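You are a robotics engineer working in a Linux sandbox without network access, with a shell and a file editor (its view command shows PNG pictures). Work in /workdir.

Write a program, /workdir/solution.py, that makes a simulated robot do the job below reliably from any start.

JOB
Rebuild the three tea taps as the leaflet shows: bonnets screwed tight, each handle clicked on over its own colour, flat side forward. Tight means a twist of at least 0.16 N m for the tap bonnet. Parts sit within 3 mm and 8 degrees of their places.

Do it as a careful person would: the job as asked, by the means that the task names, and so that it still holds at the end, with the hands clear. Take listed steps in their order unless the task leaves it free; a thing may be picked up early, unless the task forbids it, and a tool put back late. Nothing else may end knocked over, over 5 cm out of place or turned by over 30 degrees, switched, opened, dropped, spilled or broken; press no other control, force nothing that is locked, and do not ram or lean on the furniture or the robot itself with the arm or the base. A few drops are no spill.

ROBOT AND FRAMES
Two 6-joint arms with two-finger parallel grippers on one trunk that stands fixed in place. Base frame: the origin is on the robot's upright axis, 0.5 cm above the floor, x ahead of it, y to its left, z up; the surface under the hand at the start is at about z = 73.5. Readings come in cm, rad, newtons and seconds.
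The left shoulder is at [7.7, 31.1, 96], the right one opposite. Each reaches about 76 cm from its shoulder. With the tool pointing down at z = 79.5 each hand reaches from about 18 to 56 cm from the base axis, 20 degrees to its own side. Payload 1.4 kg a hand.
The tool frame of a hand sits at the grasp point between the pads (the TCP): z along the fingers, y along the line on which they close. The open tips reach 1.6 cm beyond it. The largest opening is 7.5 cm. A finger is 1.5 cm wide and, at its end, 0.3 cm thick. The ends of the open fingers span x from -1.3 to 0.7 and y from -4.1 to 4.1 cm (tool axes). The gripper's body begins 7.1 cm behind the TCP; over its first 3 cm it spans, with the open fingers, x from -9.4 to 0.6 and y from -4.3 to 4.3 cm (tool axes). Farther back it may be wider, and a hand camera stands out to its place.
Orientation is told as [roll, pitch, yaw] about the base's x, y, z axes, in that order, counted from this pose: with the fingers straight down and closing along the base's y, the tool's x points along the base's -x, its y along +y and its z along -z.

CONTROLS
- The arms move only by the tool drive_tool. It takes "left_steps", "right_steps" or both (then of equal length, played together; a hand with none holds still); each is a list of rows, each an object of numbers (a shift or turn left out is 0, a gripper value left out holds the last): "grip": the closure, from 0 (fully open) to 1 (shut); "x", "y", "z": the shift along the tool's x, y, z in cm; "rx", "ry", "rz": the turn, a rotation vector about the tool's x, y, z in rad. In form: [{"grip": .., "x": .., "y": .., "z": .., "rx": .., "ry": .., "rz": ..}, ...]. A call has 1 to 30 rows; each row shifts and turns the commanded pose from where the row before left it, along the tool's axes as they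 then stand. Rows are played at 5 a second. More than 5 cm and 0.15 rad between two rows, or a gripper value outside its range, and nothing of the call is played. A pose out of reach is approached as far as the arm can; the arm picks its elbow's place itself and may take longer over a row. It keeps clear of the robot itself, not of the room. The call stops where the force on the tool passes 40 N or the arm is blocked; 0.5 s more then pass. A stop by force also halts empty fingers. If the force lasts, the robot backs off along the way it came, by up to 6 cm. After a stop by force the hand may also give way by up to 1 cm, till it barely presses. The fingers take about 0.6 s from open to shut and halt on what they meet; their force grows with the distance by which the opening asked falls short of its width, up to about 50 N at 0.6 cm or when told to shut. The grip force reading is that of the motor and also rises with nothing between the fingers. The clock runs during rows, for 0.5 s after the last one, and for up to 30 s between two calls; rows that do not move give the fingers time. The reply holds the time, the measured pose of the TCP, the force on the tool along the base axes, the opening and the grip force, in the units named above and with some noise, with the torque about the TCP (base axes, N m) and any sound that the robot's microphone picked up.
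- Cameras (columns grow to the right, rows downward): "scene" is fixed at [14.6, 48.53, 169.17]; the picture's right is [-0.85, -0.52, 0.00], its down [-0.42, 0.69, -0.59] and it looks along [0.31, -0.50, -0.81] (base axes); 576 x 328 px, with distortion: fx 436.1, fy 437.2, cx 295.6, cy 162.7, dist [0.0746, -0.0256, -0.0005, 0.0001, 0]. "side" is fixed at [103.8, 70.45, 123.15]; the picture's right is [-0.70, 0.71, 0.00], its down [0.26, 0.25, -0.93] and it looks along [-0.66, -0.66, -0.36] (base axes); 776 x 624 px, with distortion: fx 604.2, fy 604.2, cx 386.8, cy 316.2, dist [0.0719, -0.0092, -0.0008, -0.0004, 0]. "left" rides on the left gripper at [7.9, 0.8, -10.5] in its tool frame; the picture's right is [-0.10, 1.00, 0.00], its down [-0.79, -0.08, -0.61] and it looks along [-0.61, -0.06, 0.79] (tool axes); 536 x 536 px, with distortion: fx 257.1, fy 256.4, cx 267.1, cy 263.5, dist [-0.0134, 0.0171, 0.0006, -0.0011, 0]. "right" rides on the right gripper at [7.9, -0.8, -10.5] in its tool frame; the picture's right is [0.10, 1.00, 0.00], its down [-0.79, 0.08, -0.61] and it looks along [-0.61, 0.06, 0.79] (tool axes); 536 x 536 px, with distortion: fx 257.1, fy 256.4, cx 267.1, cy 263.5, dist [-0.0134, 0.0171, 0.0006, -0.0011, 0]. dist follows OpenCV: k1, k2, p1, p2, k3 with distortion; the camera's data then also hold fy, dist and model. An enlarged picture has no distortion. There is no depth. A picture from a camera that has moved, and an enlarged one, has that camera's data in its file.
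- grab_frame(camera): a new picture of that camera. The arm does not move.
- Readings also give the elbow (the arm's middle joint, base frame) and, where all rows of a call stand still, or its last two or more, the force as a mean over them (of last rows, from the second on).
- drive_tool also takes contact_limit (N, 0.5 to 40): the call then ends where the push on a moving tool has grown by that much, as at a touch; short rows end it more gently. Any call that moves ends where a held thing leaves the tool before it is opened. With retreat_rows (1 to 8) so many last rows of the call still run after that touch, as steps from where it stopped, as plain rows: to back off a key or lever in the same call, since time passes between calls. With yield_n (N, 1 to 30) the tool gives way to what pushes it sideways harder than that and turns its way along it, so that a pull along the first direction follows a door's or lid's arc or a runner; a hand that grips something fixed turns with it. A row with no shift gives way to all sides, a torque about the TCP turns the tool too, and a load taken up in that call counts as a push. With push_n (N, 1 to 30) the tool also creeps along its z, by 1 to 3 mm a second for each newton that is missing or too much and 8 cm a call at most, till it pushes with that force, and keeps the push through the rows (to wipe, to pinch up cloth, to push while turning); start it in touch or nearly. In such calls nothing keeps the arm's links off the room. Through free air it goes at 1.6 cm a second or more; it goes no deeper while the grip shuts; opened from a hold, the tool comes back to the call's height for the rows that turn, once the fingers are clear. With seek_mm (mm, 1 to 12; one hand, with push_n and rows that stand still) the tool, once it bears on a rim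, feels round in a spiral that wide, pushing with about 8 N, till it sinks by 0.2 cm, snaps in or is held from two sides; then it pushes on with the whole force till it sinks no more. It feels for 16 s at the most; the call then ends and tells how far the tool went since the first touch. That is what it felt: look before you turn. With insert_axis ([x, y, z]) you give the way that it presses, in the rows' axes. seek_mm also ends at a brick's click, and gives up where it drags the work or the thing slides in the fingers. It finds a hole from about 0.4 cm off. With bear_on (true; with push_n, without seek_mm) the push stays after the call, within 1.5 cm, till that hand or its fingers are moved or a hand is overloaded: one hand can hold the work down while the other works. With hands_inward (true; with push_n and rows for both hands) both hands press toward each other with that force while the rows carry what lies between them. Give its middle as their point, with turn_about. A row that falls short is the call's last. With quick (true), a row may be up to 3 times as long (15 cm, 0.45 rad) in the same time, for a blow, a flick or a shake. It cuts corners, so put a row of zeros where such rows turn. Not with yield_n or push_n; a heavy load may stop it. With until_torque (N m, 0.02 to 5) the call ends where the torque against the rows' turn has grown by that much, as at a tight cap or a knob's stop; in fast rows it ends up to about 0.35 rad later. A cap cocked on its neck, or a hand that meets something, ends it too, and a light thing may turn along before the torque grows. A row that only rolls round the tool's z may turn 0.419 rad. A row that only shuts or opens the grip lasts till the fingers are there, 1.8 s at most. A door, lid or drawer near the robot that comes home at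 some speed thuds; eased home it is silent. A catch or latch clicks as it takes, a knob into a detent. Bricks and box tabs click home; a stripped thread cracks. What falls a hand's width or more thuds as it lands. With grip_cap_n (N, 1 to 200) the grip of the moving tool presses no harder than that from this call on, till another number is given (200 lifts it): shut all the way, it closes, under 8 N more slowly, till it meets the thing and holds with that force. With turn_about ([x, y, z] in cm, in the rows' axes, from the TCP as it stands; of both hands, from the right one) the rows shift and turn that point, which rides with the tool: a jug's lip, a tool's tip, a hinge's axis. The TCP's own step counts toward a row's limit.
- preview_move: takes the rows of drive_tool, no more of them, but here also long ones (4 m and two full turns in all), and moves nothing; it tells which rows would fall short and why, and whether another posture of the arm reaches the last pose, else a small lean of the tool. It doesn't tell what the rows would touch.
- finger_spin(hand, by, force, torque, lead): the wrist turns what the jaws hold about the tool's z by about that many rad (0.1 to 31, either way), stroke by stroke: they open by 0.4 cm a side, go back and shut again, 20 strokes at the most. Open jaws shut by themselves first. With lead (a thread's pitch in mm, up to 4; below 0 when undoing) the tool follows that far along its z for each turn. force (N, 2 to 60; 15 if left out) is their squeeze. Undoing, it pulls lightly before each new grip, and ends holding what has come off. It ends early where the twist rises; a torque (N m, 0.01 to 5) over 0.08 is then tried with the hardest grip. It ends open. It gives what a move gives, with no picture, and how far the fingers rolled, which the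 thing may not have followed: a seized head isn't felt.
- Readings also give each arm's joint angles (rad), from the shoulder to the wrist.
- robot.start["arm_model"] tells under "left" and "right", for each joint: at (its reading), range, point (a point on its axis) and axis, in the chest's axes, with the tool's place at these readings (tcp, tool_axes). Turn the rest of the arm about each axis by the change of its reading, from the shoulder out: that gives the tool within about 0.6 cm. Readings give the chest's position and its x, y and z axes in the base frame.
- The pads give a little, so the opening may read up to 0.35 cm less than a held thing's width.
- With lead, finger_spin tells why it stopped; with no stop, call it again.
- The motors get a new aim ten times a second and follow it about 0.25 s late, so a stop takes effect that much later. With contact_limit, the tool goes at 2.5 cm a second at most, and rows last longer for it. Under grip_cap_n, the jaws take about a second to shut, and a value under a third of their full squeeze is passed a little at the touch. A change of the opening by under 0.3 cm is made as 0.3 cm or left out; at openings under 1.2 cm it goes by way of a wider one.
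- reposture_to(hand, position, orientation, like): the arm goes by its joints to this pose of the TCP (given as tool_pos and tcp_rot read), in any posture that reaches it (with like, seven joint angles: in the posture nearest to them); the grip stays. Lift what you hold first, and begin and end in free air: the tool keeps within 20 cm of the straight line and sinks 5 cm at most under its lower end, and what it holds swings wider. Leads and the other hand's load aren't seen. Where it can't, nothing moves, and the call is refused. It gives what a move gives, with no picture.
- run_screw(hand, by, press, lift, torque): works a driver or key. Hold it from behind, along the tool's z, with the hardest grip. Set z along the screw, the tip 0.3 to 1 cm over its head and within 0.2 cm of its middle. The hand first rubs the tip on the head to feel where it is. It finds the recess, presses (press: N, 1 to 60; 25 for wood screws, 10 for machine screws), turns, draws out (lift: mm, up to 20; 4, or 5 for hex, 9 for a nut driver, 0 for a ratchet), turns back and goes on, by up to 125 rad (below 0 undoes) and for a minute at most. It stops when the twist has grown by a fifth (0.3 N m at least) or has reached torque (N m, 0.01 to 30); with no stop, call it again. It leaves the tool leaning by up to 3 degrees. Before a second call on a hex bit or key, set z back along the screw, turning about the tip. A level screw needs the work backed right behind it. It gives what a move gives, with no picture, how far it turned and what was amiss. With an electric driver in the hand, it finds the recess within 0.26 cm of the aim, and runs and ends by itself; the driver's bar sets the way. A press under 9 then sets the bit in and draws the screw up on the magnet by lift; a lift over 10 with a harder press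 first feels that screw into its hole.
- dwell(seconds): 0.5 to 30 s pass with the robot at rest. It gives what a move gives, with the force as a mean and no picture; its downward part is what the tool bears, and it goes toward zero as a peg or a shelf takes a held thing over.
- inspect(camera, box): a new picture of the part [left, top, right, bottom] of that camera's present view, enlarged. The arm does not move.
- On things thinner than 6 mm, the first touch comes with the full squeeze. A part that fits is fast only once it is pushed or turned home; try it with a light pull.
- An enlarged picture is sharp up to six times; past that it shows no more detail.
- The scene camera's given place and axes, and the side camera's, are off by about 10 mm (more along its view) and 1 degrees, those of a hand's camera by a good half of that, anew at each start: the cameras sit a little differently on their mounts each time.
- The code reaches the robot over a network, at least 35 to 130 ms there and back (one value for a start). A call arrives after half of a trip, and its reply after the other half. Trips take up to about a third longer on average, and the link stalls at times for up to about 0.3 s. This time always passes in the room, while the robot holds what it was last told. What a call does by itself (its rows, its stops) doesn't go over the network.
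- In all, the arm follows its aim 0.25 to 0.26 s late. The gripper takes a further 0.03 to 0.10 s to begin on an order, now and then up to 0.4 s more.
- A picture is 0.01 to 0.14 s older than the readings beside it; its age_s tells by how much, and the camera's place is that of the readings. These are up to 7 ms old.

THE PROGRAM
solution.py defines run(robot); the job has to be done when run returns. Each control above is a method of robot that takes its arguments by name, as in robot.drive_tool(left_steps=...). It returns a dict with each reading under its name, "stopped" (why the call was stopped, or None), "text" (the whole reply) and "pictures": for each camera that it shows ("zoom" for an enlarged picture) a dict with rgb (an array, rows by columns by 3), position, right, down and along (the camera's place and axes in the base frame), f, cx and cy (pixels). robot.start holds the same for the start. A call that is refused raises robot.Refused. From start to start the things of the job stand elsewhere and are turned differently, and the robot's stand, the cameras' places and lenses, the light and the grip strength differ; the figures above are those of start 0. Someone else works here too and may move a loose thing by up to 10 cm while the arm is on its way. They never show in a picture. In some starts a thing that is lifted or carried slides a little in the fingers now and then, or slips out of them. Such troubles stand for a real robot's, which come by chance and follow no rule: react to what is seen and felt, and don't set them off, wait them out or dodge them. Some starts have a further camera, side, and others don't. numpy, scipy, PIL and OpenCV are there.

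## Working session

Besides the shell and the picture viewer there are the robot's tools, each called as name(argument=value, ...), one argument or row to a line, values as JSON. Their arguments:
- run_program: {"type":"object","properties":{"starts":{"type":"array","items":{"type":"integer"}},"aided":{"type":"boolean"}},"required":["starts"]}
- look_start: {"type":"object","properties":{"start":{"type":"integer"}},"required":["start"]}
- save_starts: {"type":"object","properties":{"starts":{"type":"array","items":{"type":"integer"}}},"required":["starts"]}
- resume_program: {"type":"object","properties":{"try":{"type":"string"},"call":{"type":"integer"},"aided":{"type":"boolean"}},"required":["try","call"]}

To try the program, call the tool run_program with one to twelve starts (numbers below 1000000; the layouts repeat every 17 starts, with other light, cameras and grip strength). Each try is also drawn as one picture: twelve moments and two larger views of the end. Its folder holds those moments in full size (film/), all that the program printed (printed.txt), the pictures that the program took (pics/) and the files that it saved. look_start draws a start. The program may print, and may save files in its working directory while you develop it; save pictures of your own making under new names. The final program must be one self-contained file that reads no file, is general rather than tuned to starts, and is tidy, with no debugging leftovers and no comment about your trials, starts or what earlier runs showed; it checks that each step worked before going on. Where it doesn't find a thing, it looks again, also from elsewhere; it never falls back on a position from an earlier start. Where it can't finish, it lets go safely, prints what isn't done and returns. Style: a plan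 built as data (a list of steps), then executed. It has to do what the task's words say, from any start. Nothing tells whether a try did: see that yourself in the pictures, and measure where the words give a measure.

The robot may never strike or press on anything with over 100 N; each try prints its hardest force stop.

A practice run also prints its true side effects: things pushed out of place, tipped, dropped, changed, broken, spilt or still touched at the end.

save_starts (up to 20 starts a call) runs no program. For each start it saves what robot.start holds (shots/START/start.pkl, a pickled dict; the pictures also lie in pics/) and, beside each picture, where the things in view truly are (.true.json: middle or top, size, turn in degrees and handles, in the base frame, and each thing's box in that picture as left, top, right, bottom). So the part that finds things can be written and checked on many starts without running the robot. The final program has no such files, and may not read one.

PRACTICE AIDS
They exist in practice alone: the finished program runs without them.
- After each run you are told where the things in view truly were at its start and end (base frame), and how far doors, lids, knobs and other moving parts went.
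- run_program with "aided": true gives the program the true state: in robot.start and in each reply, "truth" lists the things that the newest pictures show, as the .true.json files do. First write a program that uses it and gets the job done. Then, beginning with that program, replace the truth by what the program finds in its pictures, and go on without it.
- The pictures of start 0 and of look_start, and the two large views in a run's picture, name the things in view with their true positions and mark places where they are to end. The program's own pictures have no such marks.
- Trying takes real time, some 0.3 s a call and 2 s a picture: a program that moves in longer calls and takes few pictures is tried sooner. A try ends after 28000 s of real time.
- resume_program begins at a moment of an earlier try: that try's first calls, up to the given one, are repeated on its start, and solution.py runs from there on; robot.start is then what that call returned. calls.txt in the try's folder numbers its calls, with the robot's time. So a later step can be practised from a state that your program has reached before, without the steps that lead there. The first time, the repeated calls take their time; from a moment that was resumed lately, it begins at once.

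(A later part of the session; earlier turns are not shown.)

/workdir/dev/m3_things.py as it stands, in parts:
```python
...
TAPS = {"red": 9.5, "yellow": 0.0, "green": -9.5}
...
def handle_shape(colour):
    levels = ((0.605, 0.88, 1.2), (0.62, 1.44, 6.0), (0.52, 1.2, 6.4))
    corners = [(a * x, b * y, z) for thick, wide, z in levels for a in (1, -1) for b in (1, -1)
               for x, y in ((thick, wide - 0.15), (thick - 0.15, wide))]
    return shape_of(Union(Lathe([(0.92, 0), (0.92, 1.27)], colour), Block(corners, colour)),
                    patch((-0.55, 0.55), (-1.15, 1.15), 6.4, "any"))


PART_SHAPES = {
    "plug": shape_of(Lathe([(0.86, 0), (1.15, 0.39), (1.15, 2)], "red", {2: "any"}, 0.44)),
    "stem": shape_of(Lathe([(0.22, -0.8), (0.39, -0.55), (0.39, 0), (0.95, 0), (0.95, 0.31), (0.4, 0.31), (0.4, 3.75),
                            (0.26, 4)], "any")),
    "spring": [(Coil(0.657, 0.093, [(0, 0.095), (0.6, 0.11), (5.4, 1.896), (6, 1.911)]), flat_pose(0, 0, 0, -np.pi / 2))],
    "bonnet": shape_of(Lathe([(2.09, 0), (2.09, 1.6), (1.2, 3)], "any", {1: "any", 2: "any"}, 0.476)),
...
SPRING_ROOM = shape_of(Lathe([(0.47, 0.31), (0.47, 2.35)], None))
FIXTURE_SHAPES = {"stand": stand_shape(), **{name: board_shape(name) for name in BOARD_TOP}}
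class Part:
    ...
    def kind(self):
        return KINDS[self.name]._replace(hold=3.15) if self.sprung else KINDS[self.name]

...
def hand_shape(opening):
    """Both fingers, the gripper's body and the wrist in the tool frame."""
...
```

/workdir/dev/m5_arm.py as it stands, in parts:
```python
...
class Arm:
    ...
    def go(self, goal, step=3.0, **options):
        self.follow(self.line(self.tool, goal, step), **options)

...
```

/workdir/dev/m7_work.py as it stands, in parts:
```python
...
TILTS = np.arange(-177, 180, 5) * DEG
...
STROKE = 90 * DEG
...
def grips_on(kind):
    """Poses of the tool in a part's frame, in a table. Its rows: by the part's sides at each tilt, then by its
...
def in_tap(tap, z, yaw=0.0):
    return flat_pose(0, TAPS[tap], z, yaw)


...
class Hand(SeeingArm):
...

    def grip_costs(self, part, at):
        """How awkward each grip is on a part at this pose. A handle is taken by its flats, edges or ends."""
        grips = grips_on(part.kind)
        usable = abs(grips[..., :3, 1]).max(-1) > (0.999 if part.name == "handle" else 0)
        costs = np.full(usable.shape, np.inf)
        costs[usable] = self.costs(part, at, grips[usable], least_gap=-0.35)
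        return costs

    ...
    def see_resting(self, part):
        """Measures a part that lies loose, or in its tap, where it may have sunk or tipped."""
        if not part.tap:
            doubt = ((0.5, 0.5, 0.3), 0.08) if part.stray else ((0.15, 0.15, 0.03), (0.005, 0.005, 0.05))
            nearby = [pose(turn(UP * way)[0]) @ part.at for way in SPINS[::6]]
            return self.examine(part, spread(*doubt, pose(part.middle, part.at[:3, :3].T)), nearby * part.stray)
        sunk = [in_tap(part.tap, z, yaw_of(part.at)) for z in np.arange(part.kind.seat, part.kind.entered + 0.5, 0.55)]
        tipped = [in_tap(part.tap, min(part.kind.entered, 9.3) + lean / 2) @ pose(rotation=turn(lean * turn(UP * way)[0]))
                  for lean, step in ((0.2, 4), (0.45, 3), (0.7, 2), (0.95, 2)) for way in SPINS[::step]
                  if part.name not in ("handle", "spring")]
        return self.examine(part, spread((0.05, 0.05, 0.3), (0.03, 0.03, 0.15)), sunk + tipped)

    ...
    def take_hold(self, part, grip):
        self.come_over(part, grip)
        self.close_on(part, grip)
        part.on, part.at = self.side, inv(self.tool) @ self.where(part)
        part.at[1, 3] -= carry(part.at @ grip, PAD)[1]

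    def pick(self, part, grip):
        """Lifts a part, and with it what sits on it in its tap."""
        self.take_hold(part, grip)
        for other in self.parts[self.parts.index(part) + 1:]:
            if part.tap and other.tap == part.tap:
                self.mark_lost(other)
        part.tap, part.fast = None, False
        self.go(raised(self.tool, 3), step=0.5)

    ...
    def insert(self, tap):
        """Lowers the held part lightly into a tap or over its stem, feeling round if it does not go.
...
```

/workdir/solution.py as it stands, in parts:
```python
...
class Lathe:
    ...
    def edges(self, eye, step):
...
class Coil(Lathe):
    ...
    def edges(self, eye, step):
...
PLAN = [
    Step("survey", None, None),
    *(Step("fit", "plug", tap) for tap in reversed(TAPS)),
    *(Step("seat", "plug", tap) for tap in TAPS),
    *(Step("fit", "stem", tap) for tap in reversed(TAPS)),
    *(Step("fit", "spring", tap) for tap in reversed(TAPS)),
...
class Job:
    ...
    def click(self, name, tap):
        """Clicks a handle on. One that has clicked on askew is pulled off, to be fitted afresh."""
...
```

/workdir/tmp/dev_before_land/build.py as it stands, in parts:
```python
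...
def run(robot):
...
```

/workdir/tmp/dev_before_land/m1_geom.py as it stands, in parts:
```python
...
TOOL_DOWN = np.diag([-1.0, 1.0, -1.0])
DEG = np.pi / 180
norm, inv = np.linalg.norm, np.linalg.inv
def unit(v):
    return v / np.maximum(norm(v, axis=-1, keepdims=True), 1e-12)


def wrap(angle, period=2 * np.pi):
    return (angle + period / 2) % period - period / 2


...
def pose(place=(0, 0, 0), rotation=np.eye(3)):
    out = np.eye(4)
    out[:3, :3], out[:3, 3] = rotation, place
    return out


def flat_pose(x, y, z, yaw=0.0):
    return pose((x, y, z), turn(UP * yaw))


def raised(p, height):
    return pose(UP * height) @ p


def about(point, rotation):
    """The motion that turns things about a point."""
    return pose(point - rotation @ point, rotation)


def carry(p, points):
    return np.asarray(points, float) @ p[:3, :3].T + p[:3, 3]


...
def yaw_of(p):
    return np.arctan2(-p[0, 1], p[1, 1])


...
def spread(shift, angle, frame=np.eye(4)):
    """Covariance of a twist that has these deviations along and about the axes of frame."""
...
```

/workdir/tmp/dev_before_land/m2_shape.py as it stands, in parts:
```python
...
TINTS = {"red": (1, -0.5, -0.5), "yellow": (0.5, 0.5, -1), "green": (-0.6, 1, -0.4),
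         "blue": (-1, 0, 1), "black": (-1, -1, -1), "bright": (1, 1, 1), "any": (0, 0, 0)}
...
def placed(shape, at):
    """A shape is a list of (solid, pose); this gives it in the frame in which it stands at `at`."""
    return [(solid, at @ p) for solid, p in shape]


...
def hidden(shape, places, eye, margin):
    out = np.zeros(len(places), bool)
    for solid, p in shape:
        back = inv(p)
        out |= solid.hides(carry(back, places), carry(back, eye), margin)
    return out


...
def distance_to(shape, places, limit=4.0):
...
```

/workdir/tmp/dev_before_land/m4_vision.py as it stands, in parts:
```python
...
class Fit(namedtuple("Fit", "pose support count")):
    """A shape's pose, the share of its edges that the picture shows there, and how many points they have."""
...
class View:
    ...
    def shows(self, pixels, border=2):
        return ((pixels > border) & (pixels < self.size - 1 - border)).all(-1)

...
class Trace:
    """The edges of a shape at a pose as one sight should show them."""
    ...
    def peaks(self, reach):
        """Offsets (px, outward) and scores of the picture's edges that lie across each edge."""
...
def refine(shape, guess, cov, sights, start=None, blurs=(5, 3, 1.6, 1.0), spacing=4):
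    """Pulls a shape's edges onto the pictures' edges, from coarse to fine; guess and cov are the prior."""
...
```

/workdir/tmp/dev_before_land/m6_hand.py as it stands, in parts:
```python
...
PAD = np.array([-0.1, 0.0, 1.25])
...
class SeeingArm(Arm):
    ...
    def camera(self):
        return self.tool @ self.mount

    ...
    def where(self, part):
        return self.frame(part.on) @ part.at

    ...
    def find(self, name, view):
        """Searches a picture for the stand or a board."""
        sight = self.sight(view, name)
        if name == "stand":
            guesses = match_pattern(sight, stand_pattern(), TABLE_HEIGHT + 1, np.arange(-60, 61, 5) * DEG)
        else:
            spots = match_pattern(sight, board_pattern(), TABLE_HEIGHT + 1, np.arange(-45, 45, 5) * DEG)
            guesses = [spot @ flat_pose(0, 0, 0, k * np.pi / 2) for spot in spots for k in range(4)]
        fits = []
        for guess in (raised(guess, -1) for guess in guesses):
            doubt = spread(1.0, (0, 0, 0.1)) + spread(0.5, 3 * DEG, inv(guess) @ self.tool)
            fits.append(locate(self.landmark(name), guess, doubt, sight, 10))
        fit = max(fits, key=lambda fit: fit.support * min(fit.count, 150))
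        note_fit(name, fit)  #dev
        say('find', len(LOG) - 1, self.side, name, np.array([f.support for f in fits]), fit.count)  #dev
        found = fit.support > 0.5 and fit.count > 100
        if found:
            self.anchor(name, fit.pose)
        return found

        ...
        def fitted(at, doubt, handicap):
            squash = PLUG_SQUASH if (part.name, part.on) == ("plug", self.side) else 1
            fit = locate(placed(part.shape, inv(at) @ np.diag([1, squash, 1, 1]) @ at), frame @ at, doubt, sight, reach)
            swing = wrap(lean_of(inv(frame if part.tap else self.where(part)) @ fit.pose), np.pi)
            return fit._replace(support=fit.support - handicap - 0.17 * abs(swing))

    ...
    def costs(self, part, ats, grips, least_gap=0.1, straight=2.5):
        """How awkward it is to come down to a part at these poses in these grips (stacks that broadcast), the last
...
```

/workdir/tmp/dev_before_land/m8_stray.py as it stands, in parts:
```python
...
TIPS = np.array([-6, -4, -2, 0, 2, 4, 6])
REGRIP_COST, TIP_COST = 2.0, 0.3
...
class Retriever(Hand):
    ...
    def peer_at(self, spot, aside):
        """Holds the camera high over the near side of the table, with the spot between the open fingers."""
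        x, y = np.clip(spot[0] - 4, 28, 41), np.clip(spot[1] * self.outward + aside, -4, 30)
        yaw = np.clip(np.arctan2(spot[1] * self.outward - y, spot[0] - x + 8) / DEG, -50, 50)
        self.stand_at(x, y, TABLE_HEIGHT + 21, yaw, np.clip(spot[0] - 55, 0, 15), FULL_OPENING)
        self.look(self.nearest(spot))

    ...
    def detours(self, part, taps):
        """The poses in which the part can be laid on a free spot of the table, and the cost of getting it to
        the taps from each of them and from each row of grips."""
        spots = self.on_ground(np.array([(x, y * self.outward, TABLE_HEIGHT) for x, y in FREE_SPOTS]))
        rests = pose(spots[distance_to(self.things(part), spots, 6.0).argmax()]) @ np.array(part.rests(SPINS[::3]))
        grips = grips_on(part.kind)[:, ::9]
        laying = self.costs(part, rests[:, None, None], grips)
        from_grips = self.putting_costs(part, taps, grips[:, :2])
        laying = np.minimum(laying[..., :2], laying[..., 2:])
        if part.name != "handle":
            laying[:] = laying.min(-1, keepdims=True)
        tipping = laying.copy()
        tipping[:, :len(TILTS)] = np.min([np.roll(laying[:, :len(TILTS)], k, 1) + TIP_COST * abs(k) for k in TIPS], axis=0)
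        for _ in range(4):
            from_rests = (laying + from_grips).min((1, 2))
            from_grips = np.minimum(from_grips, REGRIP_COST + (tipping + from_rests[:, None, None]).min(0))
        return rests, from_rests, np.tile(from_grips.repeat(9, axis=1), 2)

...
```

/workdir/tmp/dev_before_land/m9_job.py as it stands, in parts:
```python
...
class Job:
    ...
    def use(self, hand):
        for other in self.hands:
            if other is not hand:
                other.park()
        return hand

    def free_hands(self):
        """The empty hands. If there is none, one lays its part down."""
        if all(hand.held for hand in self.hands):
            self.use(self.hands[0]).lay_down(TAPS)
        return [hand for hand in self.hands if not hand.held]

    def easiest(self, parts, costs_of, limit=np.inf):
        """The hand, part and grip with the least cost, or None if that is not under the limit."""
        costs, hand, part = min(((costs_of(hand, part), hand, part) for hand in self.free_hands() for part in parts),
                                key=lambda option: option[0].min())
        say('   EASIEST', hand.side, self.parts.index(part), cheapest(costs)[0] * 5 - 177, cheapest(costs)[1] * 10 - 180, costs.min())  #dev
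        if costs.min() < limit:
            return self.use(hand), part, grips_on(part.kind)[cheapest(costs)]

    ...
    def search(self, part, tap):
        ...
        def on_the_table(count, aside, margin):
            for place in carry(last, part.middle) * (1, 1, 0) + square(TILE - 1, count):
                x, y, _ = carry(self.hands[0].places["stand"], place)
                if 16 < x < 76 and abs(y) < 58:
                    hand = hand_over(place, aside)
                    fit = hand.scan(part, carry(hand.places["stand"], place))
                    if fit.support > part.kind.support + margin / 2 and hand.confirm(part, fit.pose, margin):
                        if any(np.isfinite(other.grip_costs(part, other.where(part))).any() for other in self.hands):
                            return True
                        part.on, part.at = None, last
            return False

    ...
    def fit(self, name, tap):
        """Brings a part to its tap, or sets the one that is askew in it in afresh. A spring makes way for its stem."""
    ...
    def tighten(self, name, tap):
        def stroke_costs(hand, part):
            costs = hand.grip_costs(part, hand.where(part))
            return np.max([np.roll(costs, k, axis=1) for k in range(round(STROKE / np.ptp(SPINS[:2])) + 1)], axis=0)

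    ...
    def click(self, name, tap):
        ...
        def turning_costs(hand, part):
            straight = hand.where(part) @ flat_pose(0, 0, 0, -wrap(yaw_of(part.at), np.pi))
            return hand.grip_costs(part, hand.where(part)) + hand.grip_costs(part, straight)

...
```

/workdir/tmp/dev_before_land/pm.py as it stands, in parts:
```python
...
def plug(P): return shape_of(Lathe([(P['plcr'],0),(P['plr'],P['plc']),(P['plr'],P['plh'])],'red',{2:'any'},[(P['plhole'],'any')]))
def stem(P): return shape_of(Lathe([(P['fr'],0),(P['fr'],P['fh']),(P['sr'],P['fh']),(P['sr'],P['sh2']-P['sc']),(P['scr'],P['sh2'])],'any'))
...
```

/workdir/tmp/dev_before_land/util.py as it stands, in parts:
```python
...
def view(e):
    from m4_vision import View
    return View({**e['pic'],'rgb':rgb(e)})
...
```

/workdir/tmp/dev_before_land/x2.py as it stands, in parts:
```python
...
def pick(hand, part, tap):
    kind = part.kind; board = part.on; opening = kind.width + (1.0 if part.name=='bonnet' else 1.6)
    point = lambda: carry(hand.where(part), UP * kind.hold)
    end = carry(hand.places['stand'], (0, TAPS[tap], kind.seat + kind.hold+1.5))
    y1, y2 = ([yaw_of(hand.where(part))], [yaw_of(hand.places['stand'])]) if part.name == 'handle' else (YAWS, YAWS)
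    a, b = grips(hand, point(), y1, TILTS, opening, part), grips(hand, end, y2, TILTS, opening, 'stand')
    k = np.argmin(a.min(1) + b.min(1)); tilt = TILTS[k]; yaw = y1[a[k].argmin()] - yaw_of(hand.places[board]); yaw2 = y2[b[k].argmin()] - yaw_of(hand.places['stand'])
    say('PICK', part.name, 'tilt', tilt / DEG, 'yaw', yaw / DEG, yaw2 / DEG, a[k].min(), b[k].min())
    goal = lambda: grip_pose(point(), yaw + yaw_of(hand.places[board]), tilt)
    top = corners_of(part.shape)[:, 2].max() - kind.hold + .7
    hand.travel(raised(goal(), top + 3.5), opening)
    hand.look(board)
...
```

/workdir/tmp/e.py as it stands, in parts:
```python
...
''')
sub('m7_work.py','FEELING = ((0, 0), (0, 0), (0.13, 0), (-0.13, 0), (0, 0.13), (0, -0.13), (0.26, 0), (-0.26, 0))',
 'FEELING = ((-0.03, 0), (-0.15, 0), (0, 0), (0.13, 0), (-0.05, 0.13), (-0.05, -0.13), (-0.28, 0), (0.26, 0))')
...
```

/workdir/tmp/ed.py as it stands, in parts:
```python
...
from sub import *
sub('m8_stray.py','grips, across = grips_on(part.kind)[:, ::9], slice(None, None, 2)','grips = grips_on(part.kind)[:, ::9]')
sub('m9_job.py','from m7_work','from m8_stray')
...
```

```bash
cd /workdir; python3 - <<'E'
import sys; sys.path.insert(0,'dev'); from sub import *
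sub('m7_work.py','''        """Lifts a part, and with it what sits on it in its tap."""
        self.take_hold(part, grip)
''','''        """Lifts a part slowly till it is clear, and with it what sits on it in its tap."""
        height = max(3, part.kind.clear + 1.3 - part.at[2, 3]) if part.tap else 3
        self.take_hold(part, grip)
''',1)
sub('m7_work.py','''        part.tap, part.fast = None, False
        self.go(raised(self.tool, 3), step=0.5)''','''        part.tap, part.fast = None, False
        self.go(raised(self.tool, height), step=0.5)''',1)
E
cat dev/m1_geom.py; sed -n 1,400p dev/m4_vision.py
```

```text
import contextlib
import functools
import itertools
import re
from collections import namedtuple

import cv2
import numpy as np
from scipy.spatial import ConvexHull
from scipy.spatial.transform import Rotation

# ---------------------------------------------------------------- poses
# A pose is a 4 x 4 matrix, a twist is (shift, rotation vector); lengths are in cm.

UP = np.array([0.0, 0.0, 1.0])
TOOL_DOWN = np.diag([-1.0, 1.0, -1.0])
DEG = np.pi / 180
norm, inv = np.linalg.norm, np.linalg.inv


def unit(v):
    return v / np.maximum(norm(v, axis=-1, keepdims=True), 1e-12)


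def wrap(angle, period=2 * np.pi):
    return (angle + period / 2) % period - period / 2


def turn(vector):
    return cv2.Rodrigues(np.asarray(vector, float))[0]


def turn_vector(rotation):
    return Rotation.from_matrix(rotation).as_rotvec()


def pose(place=(0, 0, 0), rotation=np.eye(3)):
    out = np.eye(4)
    out[:3, :3], out[:3, 3] = rotation, place
    return out


def flat_pose(x, y, z, yaw=0.0):
    return pose((x, y, z), turn(UP * yaw))


def raised(p, height):
    return pose(UP * height) @ p


def about(point, rotation):
    """The motion that turns things about a point."""
    return pose(point - rotation @ point, rotation)


def carry(p, points):
    return np.asarray(points, float) @ p[:3, :3].T + p[:3, 3]


def from_twist(twist):
    return pose(twist[:3], turn(twist[3:]))


def to_twist(p):
    return np.r_[p[:3, 3], turn_vector(p[:3, :3])]


def yaw_of(p):
    return np.arctan2(-p[0, 1], p[1, 1])


def lean_of(p):
    """Angle between a pose's z and the z of the frame that it is given in."""
    return np.arccos(np.clip(p[2, 2], -1, 1))


def align(a, b):
    """The least rotation that takes the unit vector a to b."""
    axis = np.cross(a, b)
    return turn(unit(axis) * np.arctan2(norm(axis), a @ b))


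def spread(shift, angle, frame=np.eye(4)):
    """Covariance of a twist that has these deviations along and about the axes of frame."""
    rotation, place = frame[:3, :3], frame[:3, 3]
    adjoint = np.zeros((6, 6))
    adjoint[:3, :3] = adjoint[3:, 3:] = rotation
    adjoint[:3, 3:] = np.cross(place, rotation.T).T
    root = adjoint * np.r_[np.broadcast_to(shift, 3), np.broadcast_to(angle, 3)]
    return root @ root.T

from m3_things import *  #dev

# ---------------------------------------------------------------- fitting shapes to pictures

Sight = namedtuple("Sight", "view camera others")


class Fit(namedtuple("Fit", "pose support count")):
    """A shape's pose, the share of its edges that the picture shows there, and how many points they have."""

    @property
    def merit(self):
        return self.support * min(self.count / 60, 1)


class View:
    """A picture without distortion. The camera's frame is right, down, along."""

    def __init__(self, picture):
        self.rgb = np.asarray(picture["rgb"])
        self.f, self.centre = picture["f"], np.array([picture["cx"], picture["cy"]]) - 0.3
        self.size = np.array(self.rgb.shape[1::-1])
        axes = np.array([picture["right"], picture["down"], picture["along"]]).T
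        self.stated = pose(picture["position"], Rotation.from_matrix(axes).as_matrix())
        self.smooth = cv2.GaussianBlur(self.rgb.astype(np.float32), (0, 0), 0.7)
        self.slopes = [cv2.Sobel(self.smooth, -1, *order, scale=0.125) for order in ((1, 0), (0, 1))]

    def project(self, points):
        return self.f * points[..., :2] / np.maximum(points[..., 2:], 1e-3) + self.centre

    def rays(self, pixels):
        flat = (np.asarray(pixels, float) - self.centre) / self.f
        return unit(np.concatenate([flat, np.ones_like(flat[..., :1])], -1))

    def shows(self, pixels, border=2):
        return ((pixels > border) & (pixels < self.size - 1 - border)).all(-1)

    def strength(self, pixels, normals, tints):
        """For a row of pixels per edge: the slope across that edge, and how much it looks like it."""
        gx, gy, rgb = (cv2.remap(image, pixels.astype(np.float32), None, cv2.INTER_LINEAR)
                       for image in (*self.slopes, self.smooth))
        nx, ny = normals[:, 0, None, None], normals[:, 1, None, None]
        across = gx * nx + gy * ny
        size, sideways = norm(across, axis=2) + 1e-6, norm(gy * nx - gx * ny, axis=2)
        fading = np.maximum(*(np.einsum("ijk,ik->ij", unit(across / level), -unit(tints)) for level in (1, rgb + 10)))
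        sense = np.where(tints.any(1)[:, None], np.clip(fading * 5 + 0.3, 0, 1), 1)
        straight = np.clip(1.5 - 2 * sideways / size, 0, 1)
        return size, sense * straight * size ** 2 / (size ** 2 + 25) * (0.7 + 0.3 * size / (size + 25))


class Trace:
    """The edges of a shape at a pose as one sight should show them."""

    def __init__(self, shape, at, sight, spacing):
        self.view, lens = sight.view, inv(sight.camera) @ at
        rows = edges_of(shape, inv(lens)[:3, 3], spacing / self.view.f, placed(sight.others, inv(at)))
        rows = rows[self.view.shows(self.view.project(carry(lens, rows[:, :3])), 3)]
        self.places, self.tints = rows[:, :3], rows[:, 9:]
        points = carry(lens, self.places)
        self.pixels = self.view.project(points)
        plane = np.cross(points, rows[:, 3:6] @ lens[:3, :3].T)
        plane *= np.where((plane * (rows[:, 6:9] @ lens[:3, :3].T)).sum(1, keepdims=True) < 0, -1, 1)
        plane /= norm(plane[:, :2], axis=1, keepdims=True) + 1e-12
        self.normals = plane[:, :2]
        pull = plane @ lens[:3, :3] * self.view.f / points[:, 2:]
        self.jacobian = np.c_[pull, np.cross(self.places, pull)]

    def profile(self, reach):
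        offsets = np.arange(-reach, reach + 1.0)
        pixels = self.pixels[:, None] + self.normals[:, None] * offsets[:, None]
        return self.view.strength(pixels, self.normals, self.tints)

    def peaks(self, reach):
        """Offsets (px, outward) and scores of the picture's edges that lie across each edge."""
        size, score = self.profile(reach)
        before, here, after = size[:, :-2], size[:, 1:-1], size[:, 2:]
        score = score[:, 1:-1] * ((here >= before) & (here > after))
        nearby = cv2.dilate(size, np.ones((1, 9)))[:, 1:-1]
        offsets = np.arange(1 - reach, reach) + (0.5 * (after - before) / (2 * here - before - after + 1e-9)).clip(-1, 1)
        return offsets, score * np.clip(3 * here / nearby - 0.3, 0, 1)


def refine(shape, guess, cov, sights, start=None, blurs=(5, 3, 1.6, 1.0), spacing=4):
    """Pulls a shape's edges onto the pictures' edges, from coarse to fine; guess and cov are the prior."""
    at, prior = guess if start is None else start, inv(cov)
    for blur in blurs:
        traces = [t for t in (Trace(shape, at, sight, spacing) for sight in sights) if len(t.pixels)]
        if not traces:
            return Fit(guess, 0.0, 0)
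        offsets, scores = (np.vstack(part) for part in zip(*(t.peaks(int(3 * blur + 4)) for t in traces)))
        jacobian = np.vstack([t.jacobian for t in traces])
        gone, step = to_twist(inv(guess) @ at), np.zeros(6)
        for width in np.linspace(1.2, 0.8, 6) * blur:
            weights = scores * np.exp(-0.5 * ((offsets - (jacobian @ step)[:, None]) / width) ** 2)
            total = weights.sum(1)
            target = (weights * offsets).sum(1) / (total + 1e-9)
            trust = total / (total + 0.3) / (1.5 * width) ** 2
            information = jacobian.T @ (jacobian * trust[:, None]) + prior
            step = np.linalg.solve(information, jacobian.T @ (trust * target) - prior @ gone)
        at = at @ from_twist(step)
    near = np.exp(-0.5 * ((offsets - (jacobian @ step)[:, None]) / 1.2) ** 2)
    return Fit(at, float((scores * near).max(1).mean()), len(jacobian))


def slide(shape, guess, sight, reach, best=3):
    """Poses that best overlay the picture when the shape's image slides by up to reach pixels."""
    trace = Trace(shape, guess, sight, 6)
    if len(trace.pixels) < 8:
        return []
    pick = slice(None, None, 1 + len(trace.pixels) // 400)
    line = np.arange(-reach, reach + 1, 2.0)
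    shifts = np.dstack(np.meshgrid(line, line)).reshape(-1, 2)
    score = sight.view.strength(trace.pixels[pick, None] + shifts, trace.normals[pick], trace.tints[pick])[1]
    score = cv2.GaussianBlur(score.mean(0).reshape(len(line), -1), (0, 0), 1.0)
    tops = np.where(score == cv2.dilate(score, np.ones((3, 3))), score, 0).ravel()
    middle = trace.pixels.mean(0)
    swings = [align(sight.view.rays(middle), sight.view.rays(middle + shifts[k])) for k in np.argsort(-tops)[:best]]
    return [sight.camera @ pose(rotation=swing) @ inv(sight.camera) @ guess for swing in swings]


def locate(shape, guess, cov, sight, reach):
    """The best fit of a shape whose image may lie up to reach pixels from the guess."""
    def merit(fit):
        gone = to_twist(inv(guess) @ fit.pose)
        return fit.support - 0.015 * np.sqrt(gone @ inv(cov) @ gone)

    fits = [refine(shape, guess, cov, [sight], start, spacing=6) for start in [guess, *slide(shape, guess, sight, reach)]]
    return refine(shape, guess, cov, [sight], max(fits, key=merit).pose, (2, 1.2, 0.8))


def sweep(shape, rests, cells, sight, slack):
    """Tries a shape in each of its rests on each spot of each cell (a cluster of spots), and gives the best pose
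    for each rest and cell, the likeliest first. An edge counts if it is within slack pixels."""
    view, lens, tint = sight.view, inv(sight.camera), np.array([TINTS[shape[0][0].tint]], float)
    grid, ways = np.dstack(np.meshgrid(*(np.arange(0, size, 2) for size in view.size))), np.arange(16) * np.pi / 8
    maps = [view.strength(grid, np.array([[np.cos(way), np.sin(way)]]), tint)[1] for way in ways]
    maps = np.array([cv2.blur(cv2.dilate(one, np.ones((int(slack) | 1,) * 2)), (3, 3)) for one in maps])
    found = []
    for spots, rest in itertools.product(cells, rests):
        trace = Trace(shape, pose(spots.mean(0)) @ rest, sight._replace(others=()), 6)
        outline = (trace.tints == tint).all(1)
        if outline.sum() > 12:
            shifts = view.project(carry(lens, spots)) - view.project(carry(lens, spots.mean(0)))
            x, y = ((trace.pixels[outline, None] + shifts + 1).clip(0, view.size - 1) / 2).astype(int).T
            way = np.round(np.arctan2(*trace.normals[outline].T[::-1]) / ways[1]).astype(int)
            scores = maps[way, y, x].mean(1)
            found.append((scores.max(), pose(spots[scores.argmax()]) @ rest))
    return [at for _, at in sorted(found, key=lambda pair: -pair[0])]


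def chroma(rgb):
    """Colour apart from brightness."""
    return (rgb - rgb.mean(-1, keepdims=True)) / (rgb.mean(-1, keepdims=True) + 25)


def match_pattern(sight, pattern, z, yaws, best=3):
    """Level poses at which a flat pattern of (xs, ys, tint) patches best matches the picture."""
    cells = np.moveaxis(np.mgrid[15:90:0.5, -65:65:0.5, z:z + 1:2][..., 0], 0, -1)
    pixels = sight.view.project(carry(inv(sight.camera), cells))
    seen = chroma(cv2.remap(sight.view.smooth, pixels.astype(np.float32), None, cv2.INTER_LINEAR))
    inside = sight.view.shows(pixels)
    seen[~inside] = np.median(seen[inside], axis=0)
    spots, scores = np.moveaxis(np.mgrid[-18:18.1:0.5, -18:18.1:0.5], 0, -1), []
    for yaw in yaws:
        x, y = np.moveaxis(spots @ turn(UP * yaw)[:2, :2], -1, 0)
        mask, model = np.zeros(x.shape, bool), np.zeros(x.shape + (3,))
        for xs, ys, tint in pattern:
            within = (xs[0] < x) & (x < xs[1]) & (ys[0] < y) & (y < ys[1])
            mask[within], model[within] = True, TINTS[tint]
        model[mask] -= model[mask].mean(0)
        agreement = sum(cv2.filter2D(seen[..., k], -1, model[..., k]) for k in range(3)) / norm(model)
        variance = cv2.filter2D(seen ** 2, -1, mask * 1.0) - cv2.filter2D(seen, -1, mask * 1.0) ** 2 / mask.sum()
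        scores.append(agreement / np.sqrt(variance.sum(-1) + 0.01 * mask.sum()))
    scores, found = np.array(scores), []
    for _ in range(best):
        k, i, j = np.unravel_index(scores.argmax(), scores.shape)
        found.append(flat_pose(*cells[i, j], yaws[k]))
        scores[:, norm(cells - cells[i, j], axis=-1) < 5] = -1
    return found
```

```bash
cd /workdir; python3 - <<'E'
s=open('dev/m1_geom.py').read()
doc='''"""Rebuilds the three tea taps as the leaflet shows: plugs, stems, springs, bonnets, handles.

The hand cameras find the tap stand, the boards and the parts by fitting their shapes to the pictures' edges.
run() goes through the list PLAN. Each step is checked by sight, by the torque or by the click. A step that
has not worked is tried again, and a part that was moved or has fallen is sought on the table.
"""

'''
if not s.startswith('"""'): open('dev/m1_geom.py','w').write(doc+s)
E
python3 dev/build.py final; wc solution.py; awk 'length>125{c++} length>120{d++} END{print c,d}' solution.py; awk 'length>125{print FILENAME": "FNR": "length}' solution.py | tr '\n' ' '; python3 - <<'E'
import ast,re,collections
s=open('/workdir/solution.py').read();t=ast.parse(s)
names=[n.name for n in ast.walk(t) if isinstance(n,(ast.FunctionDef,ast.ClassDef))]+[x.id for n in t.body if isinstance(n,ast.Assign) for x in ast.walk(n.targets[0]) if isinstance(x,ast.Name)]
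print([n for n in names if len(re.findall(r'\b'+n+r'\b',s))<2])
for f in ast.walk(t):
    if isinstance(f,ast.FunctionDef):
        st={x.id for x in ast.walk(f) if isinstance(x,ast.Name) and isinstance(x.ctx,ast.Store)}|{a.arg for a in f.args.args};ld={x.id for x in ast.walk(f) if isinstance(x,ast.Name) and isinstance(x.ctx,ast.Load)}
        if st-ld-{'_','self'}: print(f.name,st-ld)
at={x.attr for x in ast.walk(t) if isinstance(x,ast.Attribute) and isinstance(x.ctx,ast.Store)}-{x.attr for x in ast.walk(t) if isinstance(x,ast.Attribute) and isinstance(x.ctx,ast.Load)}
print(at)
E
grep -n "refine(" solution.py; grep -nE "say\(|LOG|note_|dev" solution.py
```

```text
 1779 10852 89037 solution.py
5 19
solution.py: 897: 129 solution.py: 989: 126 solution.py: 1038: 126 solution.py: 1123: 128 solution.py: 1673: 128 []
set()
565:def refine(shape, guess, cov, sights, start=None, blurs=(5, 3, 1.6, 1.0), spacing=4):
609:    fits = [refine(shape, guess, cov, [sight], start, spacing=6) for start in [guess, *slide(shape, guess, sight, reach)]]
610:    return refine(shape, guess, cov, [sight], max(fits, key=merit).pose, (2, 1.2, 0.8))
1471:            fit = refine(part.shape, guess, doubt, [sight], spacing=3)
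91:    """Covariance of a twist that has these deviations along and about the axes of frame."""
```

```bash
cd /workdir; python3 - <<'E'
import sys; sys.path.insert(0,'dev'); from sub import *
f='m4_vision.py'
sub(f,'def refine(shape, guess, cov, sights, start','def refine(shape, guess, cov, sight, start',1)
sub(f,"onto the pictures' edges","onto the picture's edges",1)
sub(f,'''        traces = [t for t in (Trace(shape, at, sight, spacing) for sight in sights) if len(t.pixels)]
        if not traces:
            return Fit(guess, 0.0, 0)
        offsets, scores = (np.vstack(part) for part in zip(*(t.peaks(int(3 * blur + 4)) for t in traces)))
        jacobian = np.vstack([t.jacobian for t in traces])
''','''        trace = Trace(shape, at, sight, spacing)
        if not len(trace.pixels):
            return Fit(guess, 0.0, 0)
        (offsets, scores), jacobian = trace.peaks(int(3 * blur + 4)), trace.jacobian
''',1)
sub(f,'cov, [sight],','cov, sight,',2)
sub('m8_stray.py','doubt, [sight],','doubt, sight,',1)
E
grep -nE '^.{121,}$' dev/m[0-9]*.py | grep -v '#dev$'
```

```text
dev/m3_things.py:74:    "spring": [(Coil(0.657, 0.093, [(0, 0.095), (0.6, 0.11), (5.4, 1.896), (6, 1.911)]), flat_pose(0, 0, 0, -np.pi / 2))],
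dev/m3_things.py:96:        return handle_shape(self.colour) if self.name == "handle" else PART_SHAPES[self.name] + SPRING_ROOM * self.sprung
dev/m4_vision.py:79:        offsets = np.arange(1 - reach, reach) + (0.5 * (after - before) / (2 * here - before - after + 1e-9)).clip(-1, 1)
dev/m6_hand.py:38:        return min(self.places, key=lambda name: distance_to(placed(FIXTURE_SHAPES[name], self.places[name]), point[None], 99.0))
dev/m6_hand.py:136:            flipped = fitted(inv(frame) @ fit.pose @ about(part.middle, TOOL_DOWN), spread(0.3, 0.1, pose(part.middle)), 0.03)
dev/m6_hand.py:149:        shown = view.shows(pixels[0]) & ~hidden(placed(hand_shape(self.opening), self.tool), points, self.camera[:3, 3], 0.2)
dev/m6_hand.py:188:                costs[live] += weight * np.where(gap > least_gap, (0.8 - gap).clip(0) ** 2 + 30 * (0.1 - gap).clip(0), np.inf)
dev/m7_work.py:66:        return sum(plug.rise for plug in self.parts if (part.name, plug.name, plug.tap) == ("stem", "plug", tap) and plug.proud)
dev/m7_work.py:73:        return self.costs(part, seats, grips[..., None, :, :], straight=part.kind.clear + 0.9 - part.kind.lowest) + askew
dev/m7_work.py:126:        tipped = [in_tap(part.tap, min(part.kind.entered, 9.3) + lean / 2) @ pose(rotation=turn(lean * turn(UP * way)[0]))
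dev/m7_work.py:149:        doubt = spread(0.05, (0.015, 0.06, 0.015), inv(part.at) @ pose(PAD)) * (1 + 8 * part.stray) + spread((0, 0, 0.2), 0)
dev/m7_work.py:174:        """Brings the fingers down round a part and shuts them. A spring that is in the way is slid back along its stem."""
dev/m7_work.py:314:            angles = turned + np.linspace(0, min((5 if max(readings[-3:]) > 0.15 else 15) * DEG, STROKE - turned), 4)[1:]
dev/m8_stray.py:80:        tipping[:, :len(TILTS)] = np.min([np.roll(laying[:, :len(TILTS)], k, 1) + TIP_COST * abs(k) for k in TIPS], axis=0)
dev/m9_job.py:19:SURVEY_POSES = ((34, 18, 98, 0, 25), (38, 26, 100, 0, 20), (36, 8, 100, -10, 20), (42, 20, 96, 0, 20), (30, 30, 102, 0, 15))
dev/m9_job.py:84:        match, order = max(((seen * unit([TINTS[c] for c in order])).sum(), order) for order in itertools.permutations(TAPS))
dev/m9_job.py:94:            hand = self.use(max(self.free_hands(), key=lambda hand: hand.outward * carry(hand.places["stand"], place)[1]))
dev/m9_job.py:150:            if choice := self.easiest(spares, lambda hand, part: hand.grip_costs(part, hand.where(part)) + onward[hand], limit):
```

```bash
cd /workdir; python3 - <<'E'
import sys; sys.path.insert(0,'dev'); from sub import *
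sub('m3_things.py','''(6, 1.911)]), flat_pose(0, 0, 0, -np.pi / 2))],''','''(6, 1.911)]),
                flat_pose(0, 0, 0, -np.pi / 2))],''',1)
sub('m3_things.py','''        return handle_shape(self.colour) if self.name == "handle" else PART_SHAPES[self.name] + SPRING_ROOM * self.sprung''','''        if self.name == "handle":
            return handle_shape(self.colour)
        return PART_SHAPES[self.name] + SPRING_ROOM * self.sprung''',1)
sub('m4_vision.py','''        offsets = np.arange(1 - reach, reach) + (0.5 * (after - before) / (2 * here - before - after + 1e-9)).clip(-1, 1)
        return offsets, score''','''        fraction = (0.5 * (after - before) / (2 * here - before - after + 1e-9)).clip(-1, 1)
        return np.arange(1 - reach, reach) + fraction, score''',1)
f='m6_hand.py'
sub(f,'''        return min(self.places, key=lambda name: distance_to(placed(FIXTURE_SHAPES[name], self.places[name]), point[None], 99.0))''','''        shapes = {name: placed(FIXTURE_SHAPES[name], at) for name, at in self.places.items()}
        return min(shapes, key=lambda name: distance_to(shapes[name], point[None], 99.0))''',1)
sub(f,'''            flipped = fitted(inv(frame) @ fit.pose @ about(part.middle, TOOL_DOWN), spread(0.3, 0.1, pose(part.middle)), 0.03)''','''            upended = inv(frame) @ fit.pose @ about(part.middle, TOOL_DOWN)
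            flipped = fitted(upended, spread(0.3, 0.1, pose(part.middle)), 0.03)''',1)
sub(f,'''        shown = view.shows(pixels[0]) & ~hidden(placed(hand_shape(self.opening), self.tool), points, self.camera[:3, 3], 0.2)''','''        covered = hidden(placed(hand_shape(self.opening), self.tool), points, self.camera[:3, 3], 0.2)
        shown = view.shows(pixels[0]) & ~covered''',1)
sub(f,'''                costs[live] += weight * np.where(gap > least_gap, (0.8 - gap).clip(0) ** 2 + 30 * (0.1 - gap).clip(0), np.inf)''','''                crowding = (0.8 - gap).clip(0) ** 2 + 30 * (0.1 - gap).clip(0)
                costs[live] += weight * np.where(gap > least_gap, crowding, np.inf)''',1)
f='m7_work.py'
sub(f,'''        return sum(plug.rise for plug in self.parts if (part.name, plug.name, plug.tap) == ("stem", "plug", tap) and plug.proud)''','''        plugs = [other for other in self.parts if (part.name, other.name, other.tap) == ("stem", "plug", tap)]
        return sum(plug.rise for plug in plugs if plug.proud)''',1)
sub(f,'''        return self.costs(part, seats, grips[..., None, :, :], straight=part.kind.clear + 0.9 - part.kind.lowest) + askew''','''        straight = part.kind.clear + 0.9 - part.kind.lowest
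        return self.costs(part, seats, grips[..., None, :, :], straight=straight) + askew''',1)
sub(f,'''        sunk = [in_tap(part.tap, z, yaw_of(part.at)) for z in np.arange(part.kind.seat, part.kind.entered + 0.5, 0.55)]
        tipped = [in_tap(part.tap, min(part.kind.entered, 9.3) + lean / 2)''','''        kind = part.kind
        sunk = [in_tap(part.tap, z, yaw_of(part.at)) for z in np.arange(kind.seat, kind.entered + 0.5, 0.55)]
        tipped = [in_tap(part.tap, min(kind.entered, 9.3) + lean / 2)''',1)
sub(f,'''        doubt = spread(0.05, (0.015, 0.06, 0.015), inv(part.at) @ pose(PAD)) * (1 + 8 * part.stray) + spread((0, 0, 0.2), 0)
''','''        doubt = spread(0.05, (0.015, 0.06, 0.015), inv(part.at) @ pose(PAD)) * (1 + 8 * part.stray)
        doubt += spread((0, 0, 0.2), 0)
''',1)
sub(f,'''        """Brings the fingers down round a part and shuts them. A spring that is in the way is slid back along its stem."""''','''        """Brings the fingers down round a part and shuts them. A spring in their way is slid back along its stem."""''',1)
sub(f,'''            angles = turned + np.linspace(0, min((5 if max(readings[-3:]) > 0.15 else 15) * DEG, STROKE - turned), 4)[1:]''','''            step = (5 if max(readings[-3:]) > 0.15 else 15) * DEG
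            angles = turned + np.linspace(0, min(step, STROKE - turned), 4)[1:]''',1)
sub('m8_stray.py','''        tipping = laying.copy()
        tipping[:, :len(TILTS)] = np.min([np.roll(laying[:, :len(TILTS)], k, 1) + TIP_COST * abs(k) for k in TIPS], axis=0)''','''        tipping, by_sides = laying.copy(), laying[:, :len(TILTS)]
        tipping[:, :len(TILTS)] = np.min([np.roll(by_sides, k, 1) + TIP_COST * abs(k) for k in TIPS], axis=0)''',1)
f='m9_job.py'
sub(f,'''(36, 8, 100, -10, 20), (42, 20, 96, 0, 20), (30, 30, 102, 0, 15))''','''(36, 8, 100, -10, 20),
                (42, 20, 96, 0, 20), (30, 30, 102, 0, 15))''',1)
sub(f,'''        match, order = max(((seen * unit([TINTS[c] for c in order])).sum(), order) for order in itertools.permutations(TAPS))''','''        match, order = max(((seen * unit([TINTS[colour] for colour in order])).sum(), order)
                           for order in itertools.permutations(TAPS))''',1)
sub(f,'''            hand = self.use(max(self.free_hands(), key=lambda hand: hand.outward * carry(hand.places["stand"], place)[1]))
            hand.peer_at(''','''            hand = max(self.free_hands(), key=lambda hand: hand.outward * carry(hand.places["stand"], place)[1])
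            self.use(hand).peer_at(''',1)
sub(f,'''            if choice := self.easiest(spares, lambda hand, part: hand.grip_costs(part, hand.where(part)) + onward[hand], limit):
''','''            if choice := self.easiest(spares, lambda hand, part: hand.grip_costs(part) + onward[hand], limit):
''',1)
sub(f,'other.grip_costs(part, other.where(part))','other.grip_costs(part)',1)
sub(f,'''            costs = hand.grip_costs(part, hand.where(part))''','''            costs = hand.grip_costs(part)''',1)
sub(f,'''            straight = hand.where(part) @ flat_pose(0, 0, 0, -wrap(yaw_of(part.at), np.pi))
            return hand.grip_costs(part, hand.where(part)) + hand.grip_costs(part, straight)''','''            return hand.grip_costs(part) + hand.grip_costs(part, -wrap(yaw_of(part.at), np.pi))''',1)
sub('m7_work.py','''    def grip_costs(self, part, at):
        """How awkward each grip is on a part at this pose. A handle is taken by its flats, edges or ends."""
        grips = grips_on(part.kind)''','''    def grip_costs(self, part, spin=0.0):
        """How awkward each grip is on a part, once turned by spin. A handle is taken by its flats, edges or ends."""
        grips, at = grips_on(part.kind), self.where(part) @ flat_pose(0, 0, 0, spin)''',1)
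E
grep -nE '^.{121,}$' dev/m[0-9]*.py | grep -v '#dev$'; grep -n grip_costs dev/m[0-9]*.py | cut -c1-140; python3 dev/build.py dev
```

```text
dev/m7_work.py:56:    def grip_costs(self, part, spin=0.0):
dev/m9_job.py:113:                        if any(np.isfinite(other.grip_costs(part)).any() for other in self.hands):
dev/m9_job.py:152:            if choice := self.easiest(spares, lambda hand, part: hand.grip_costs(part) + onward[hand], limit):
dev/m9_job.py:195:            costs = hand.grip_costs(part)
dev/m9_job.py:213:            return hand.grip_costs(part) + hand.grip_costs(part, -wrap(yaw_of(part.at), np.pi))
```

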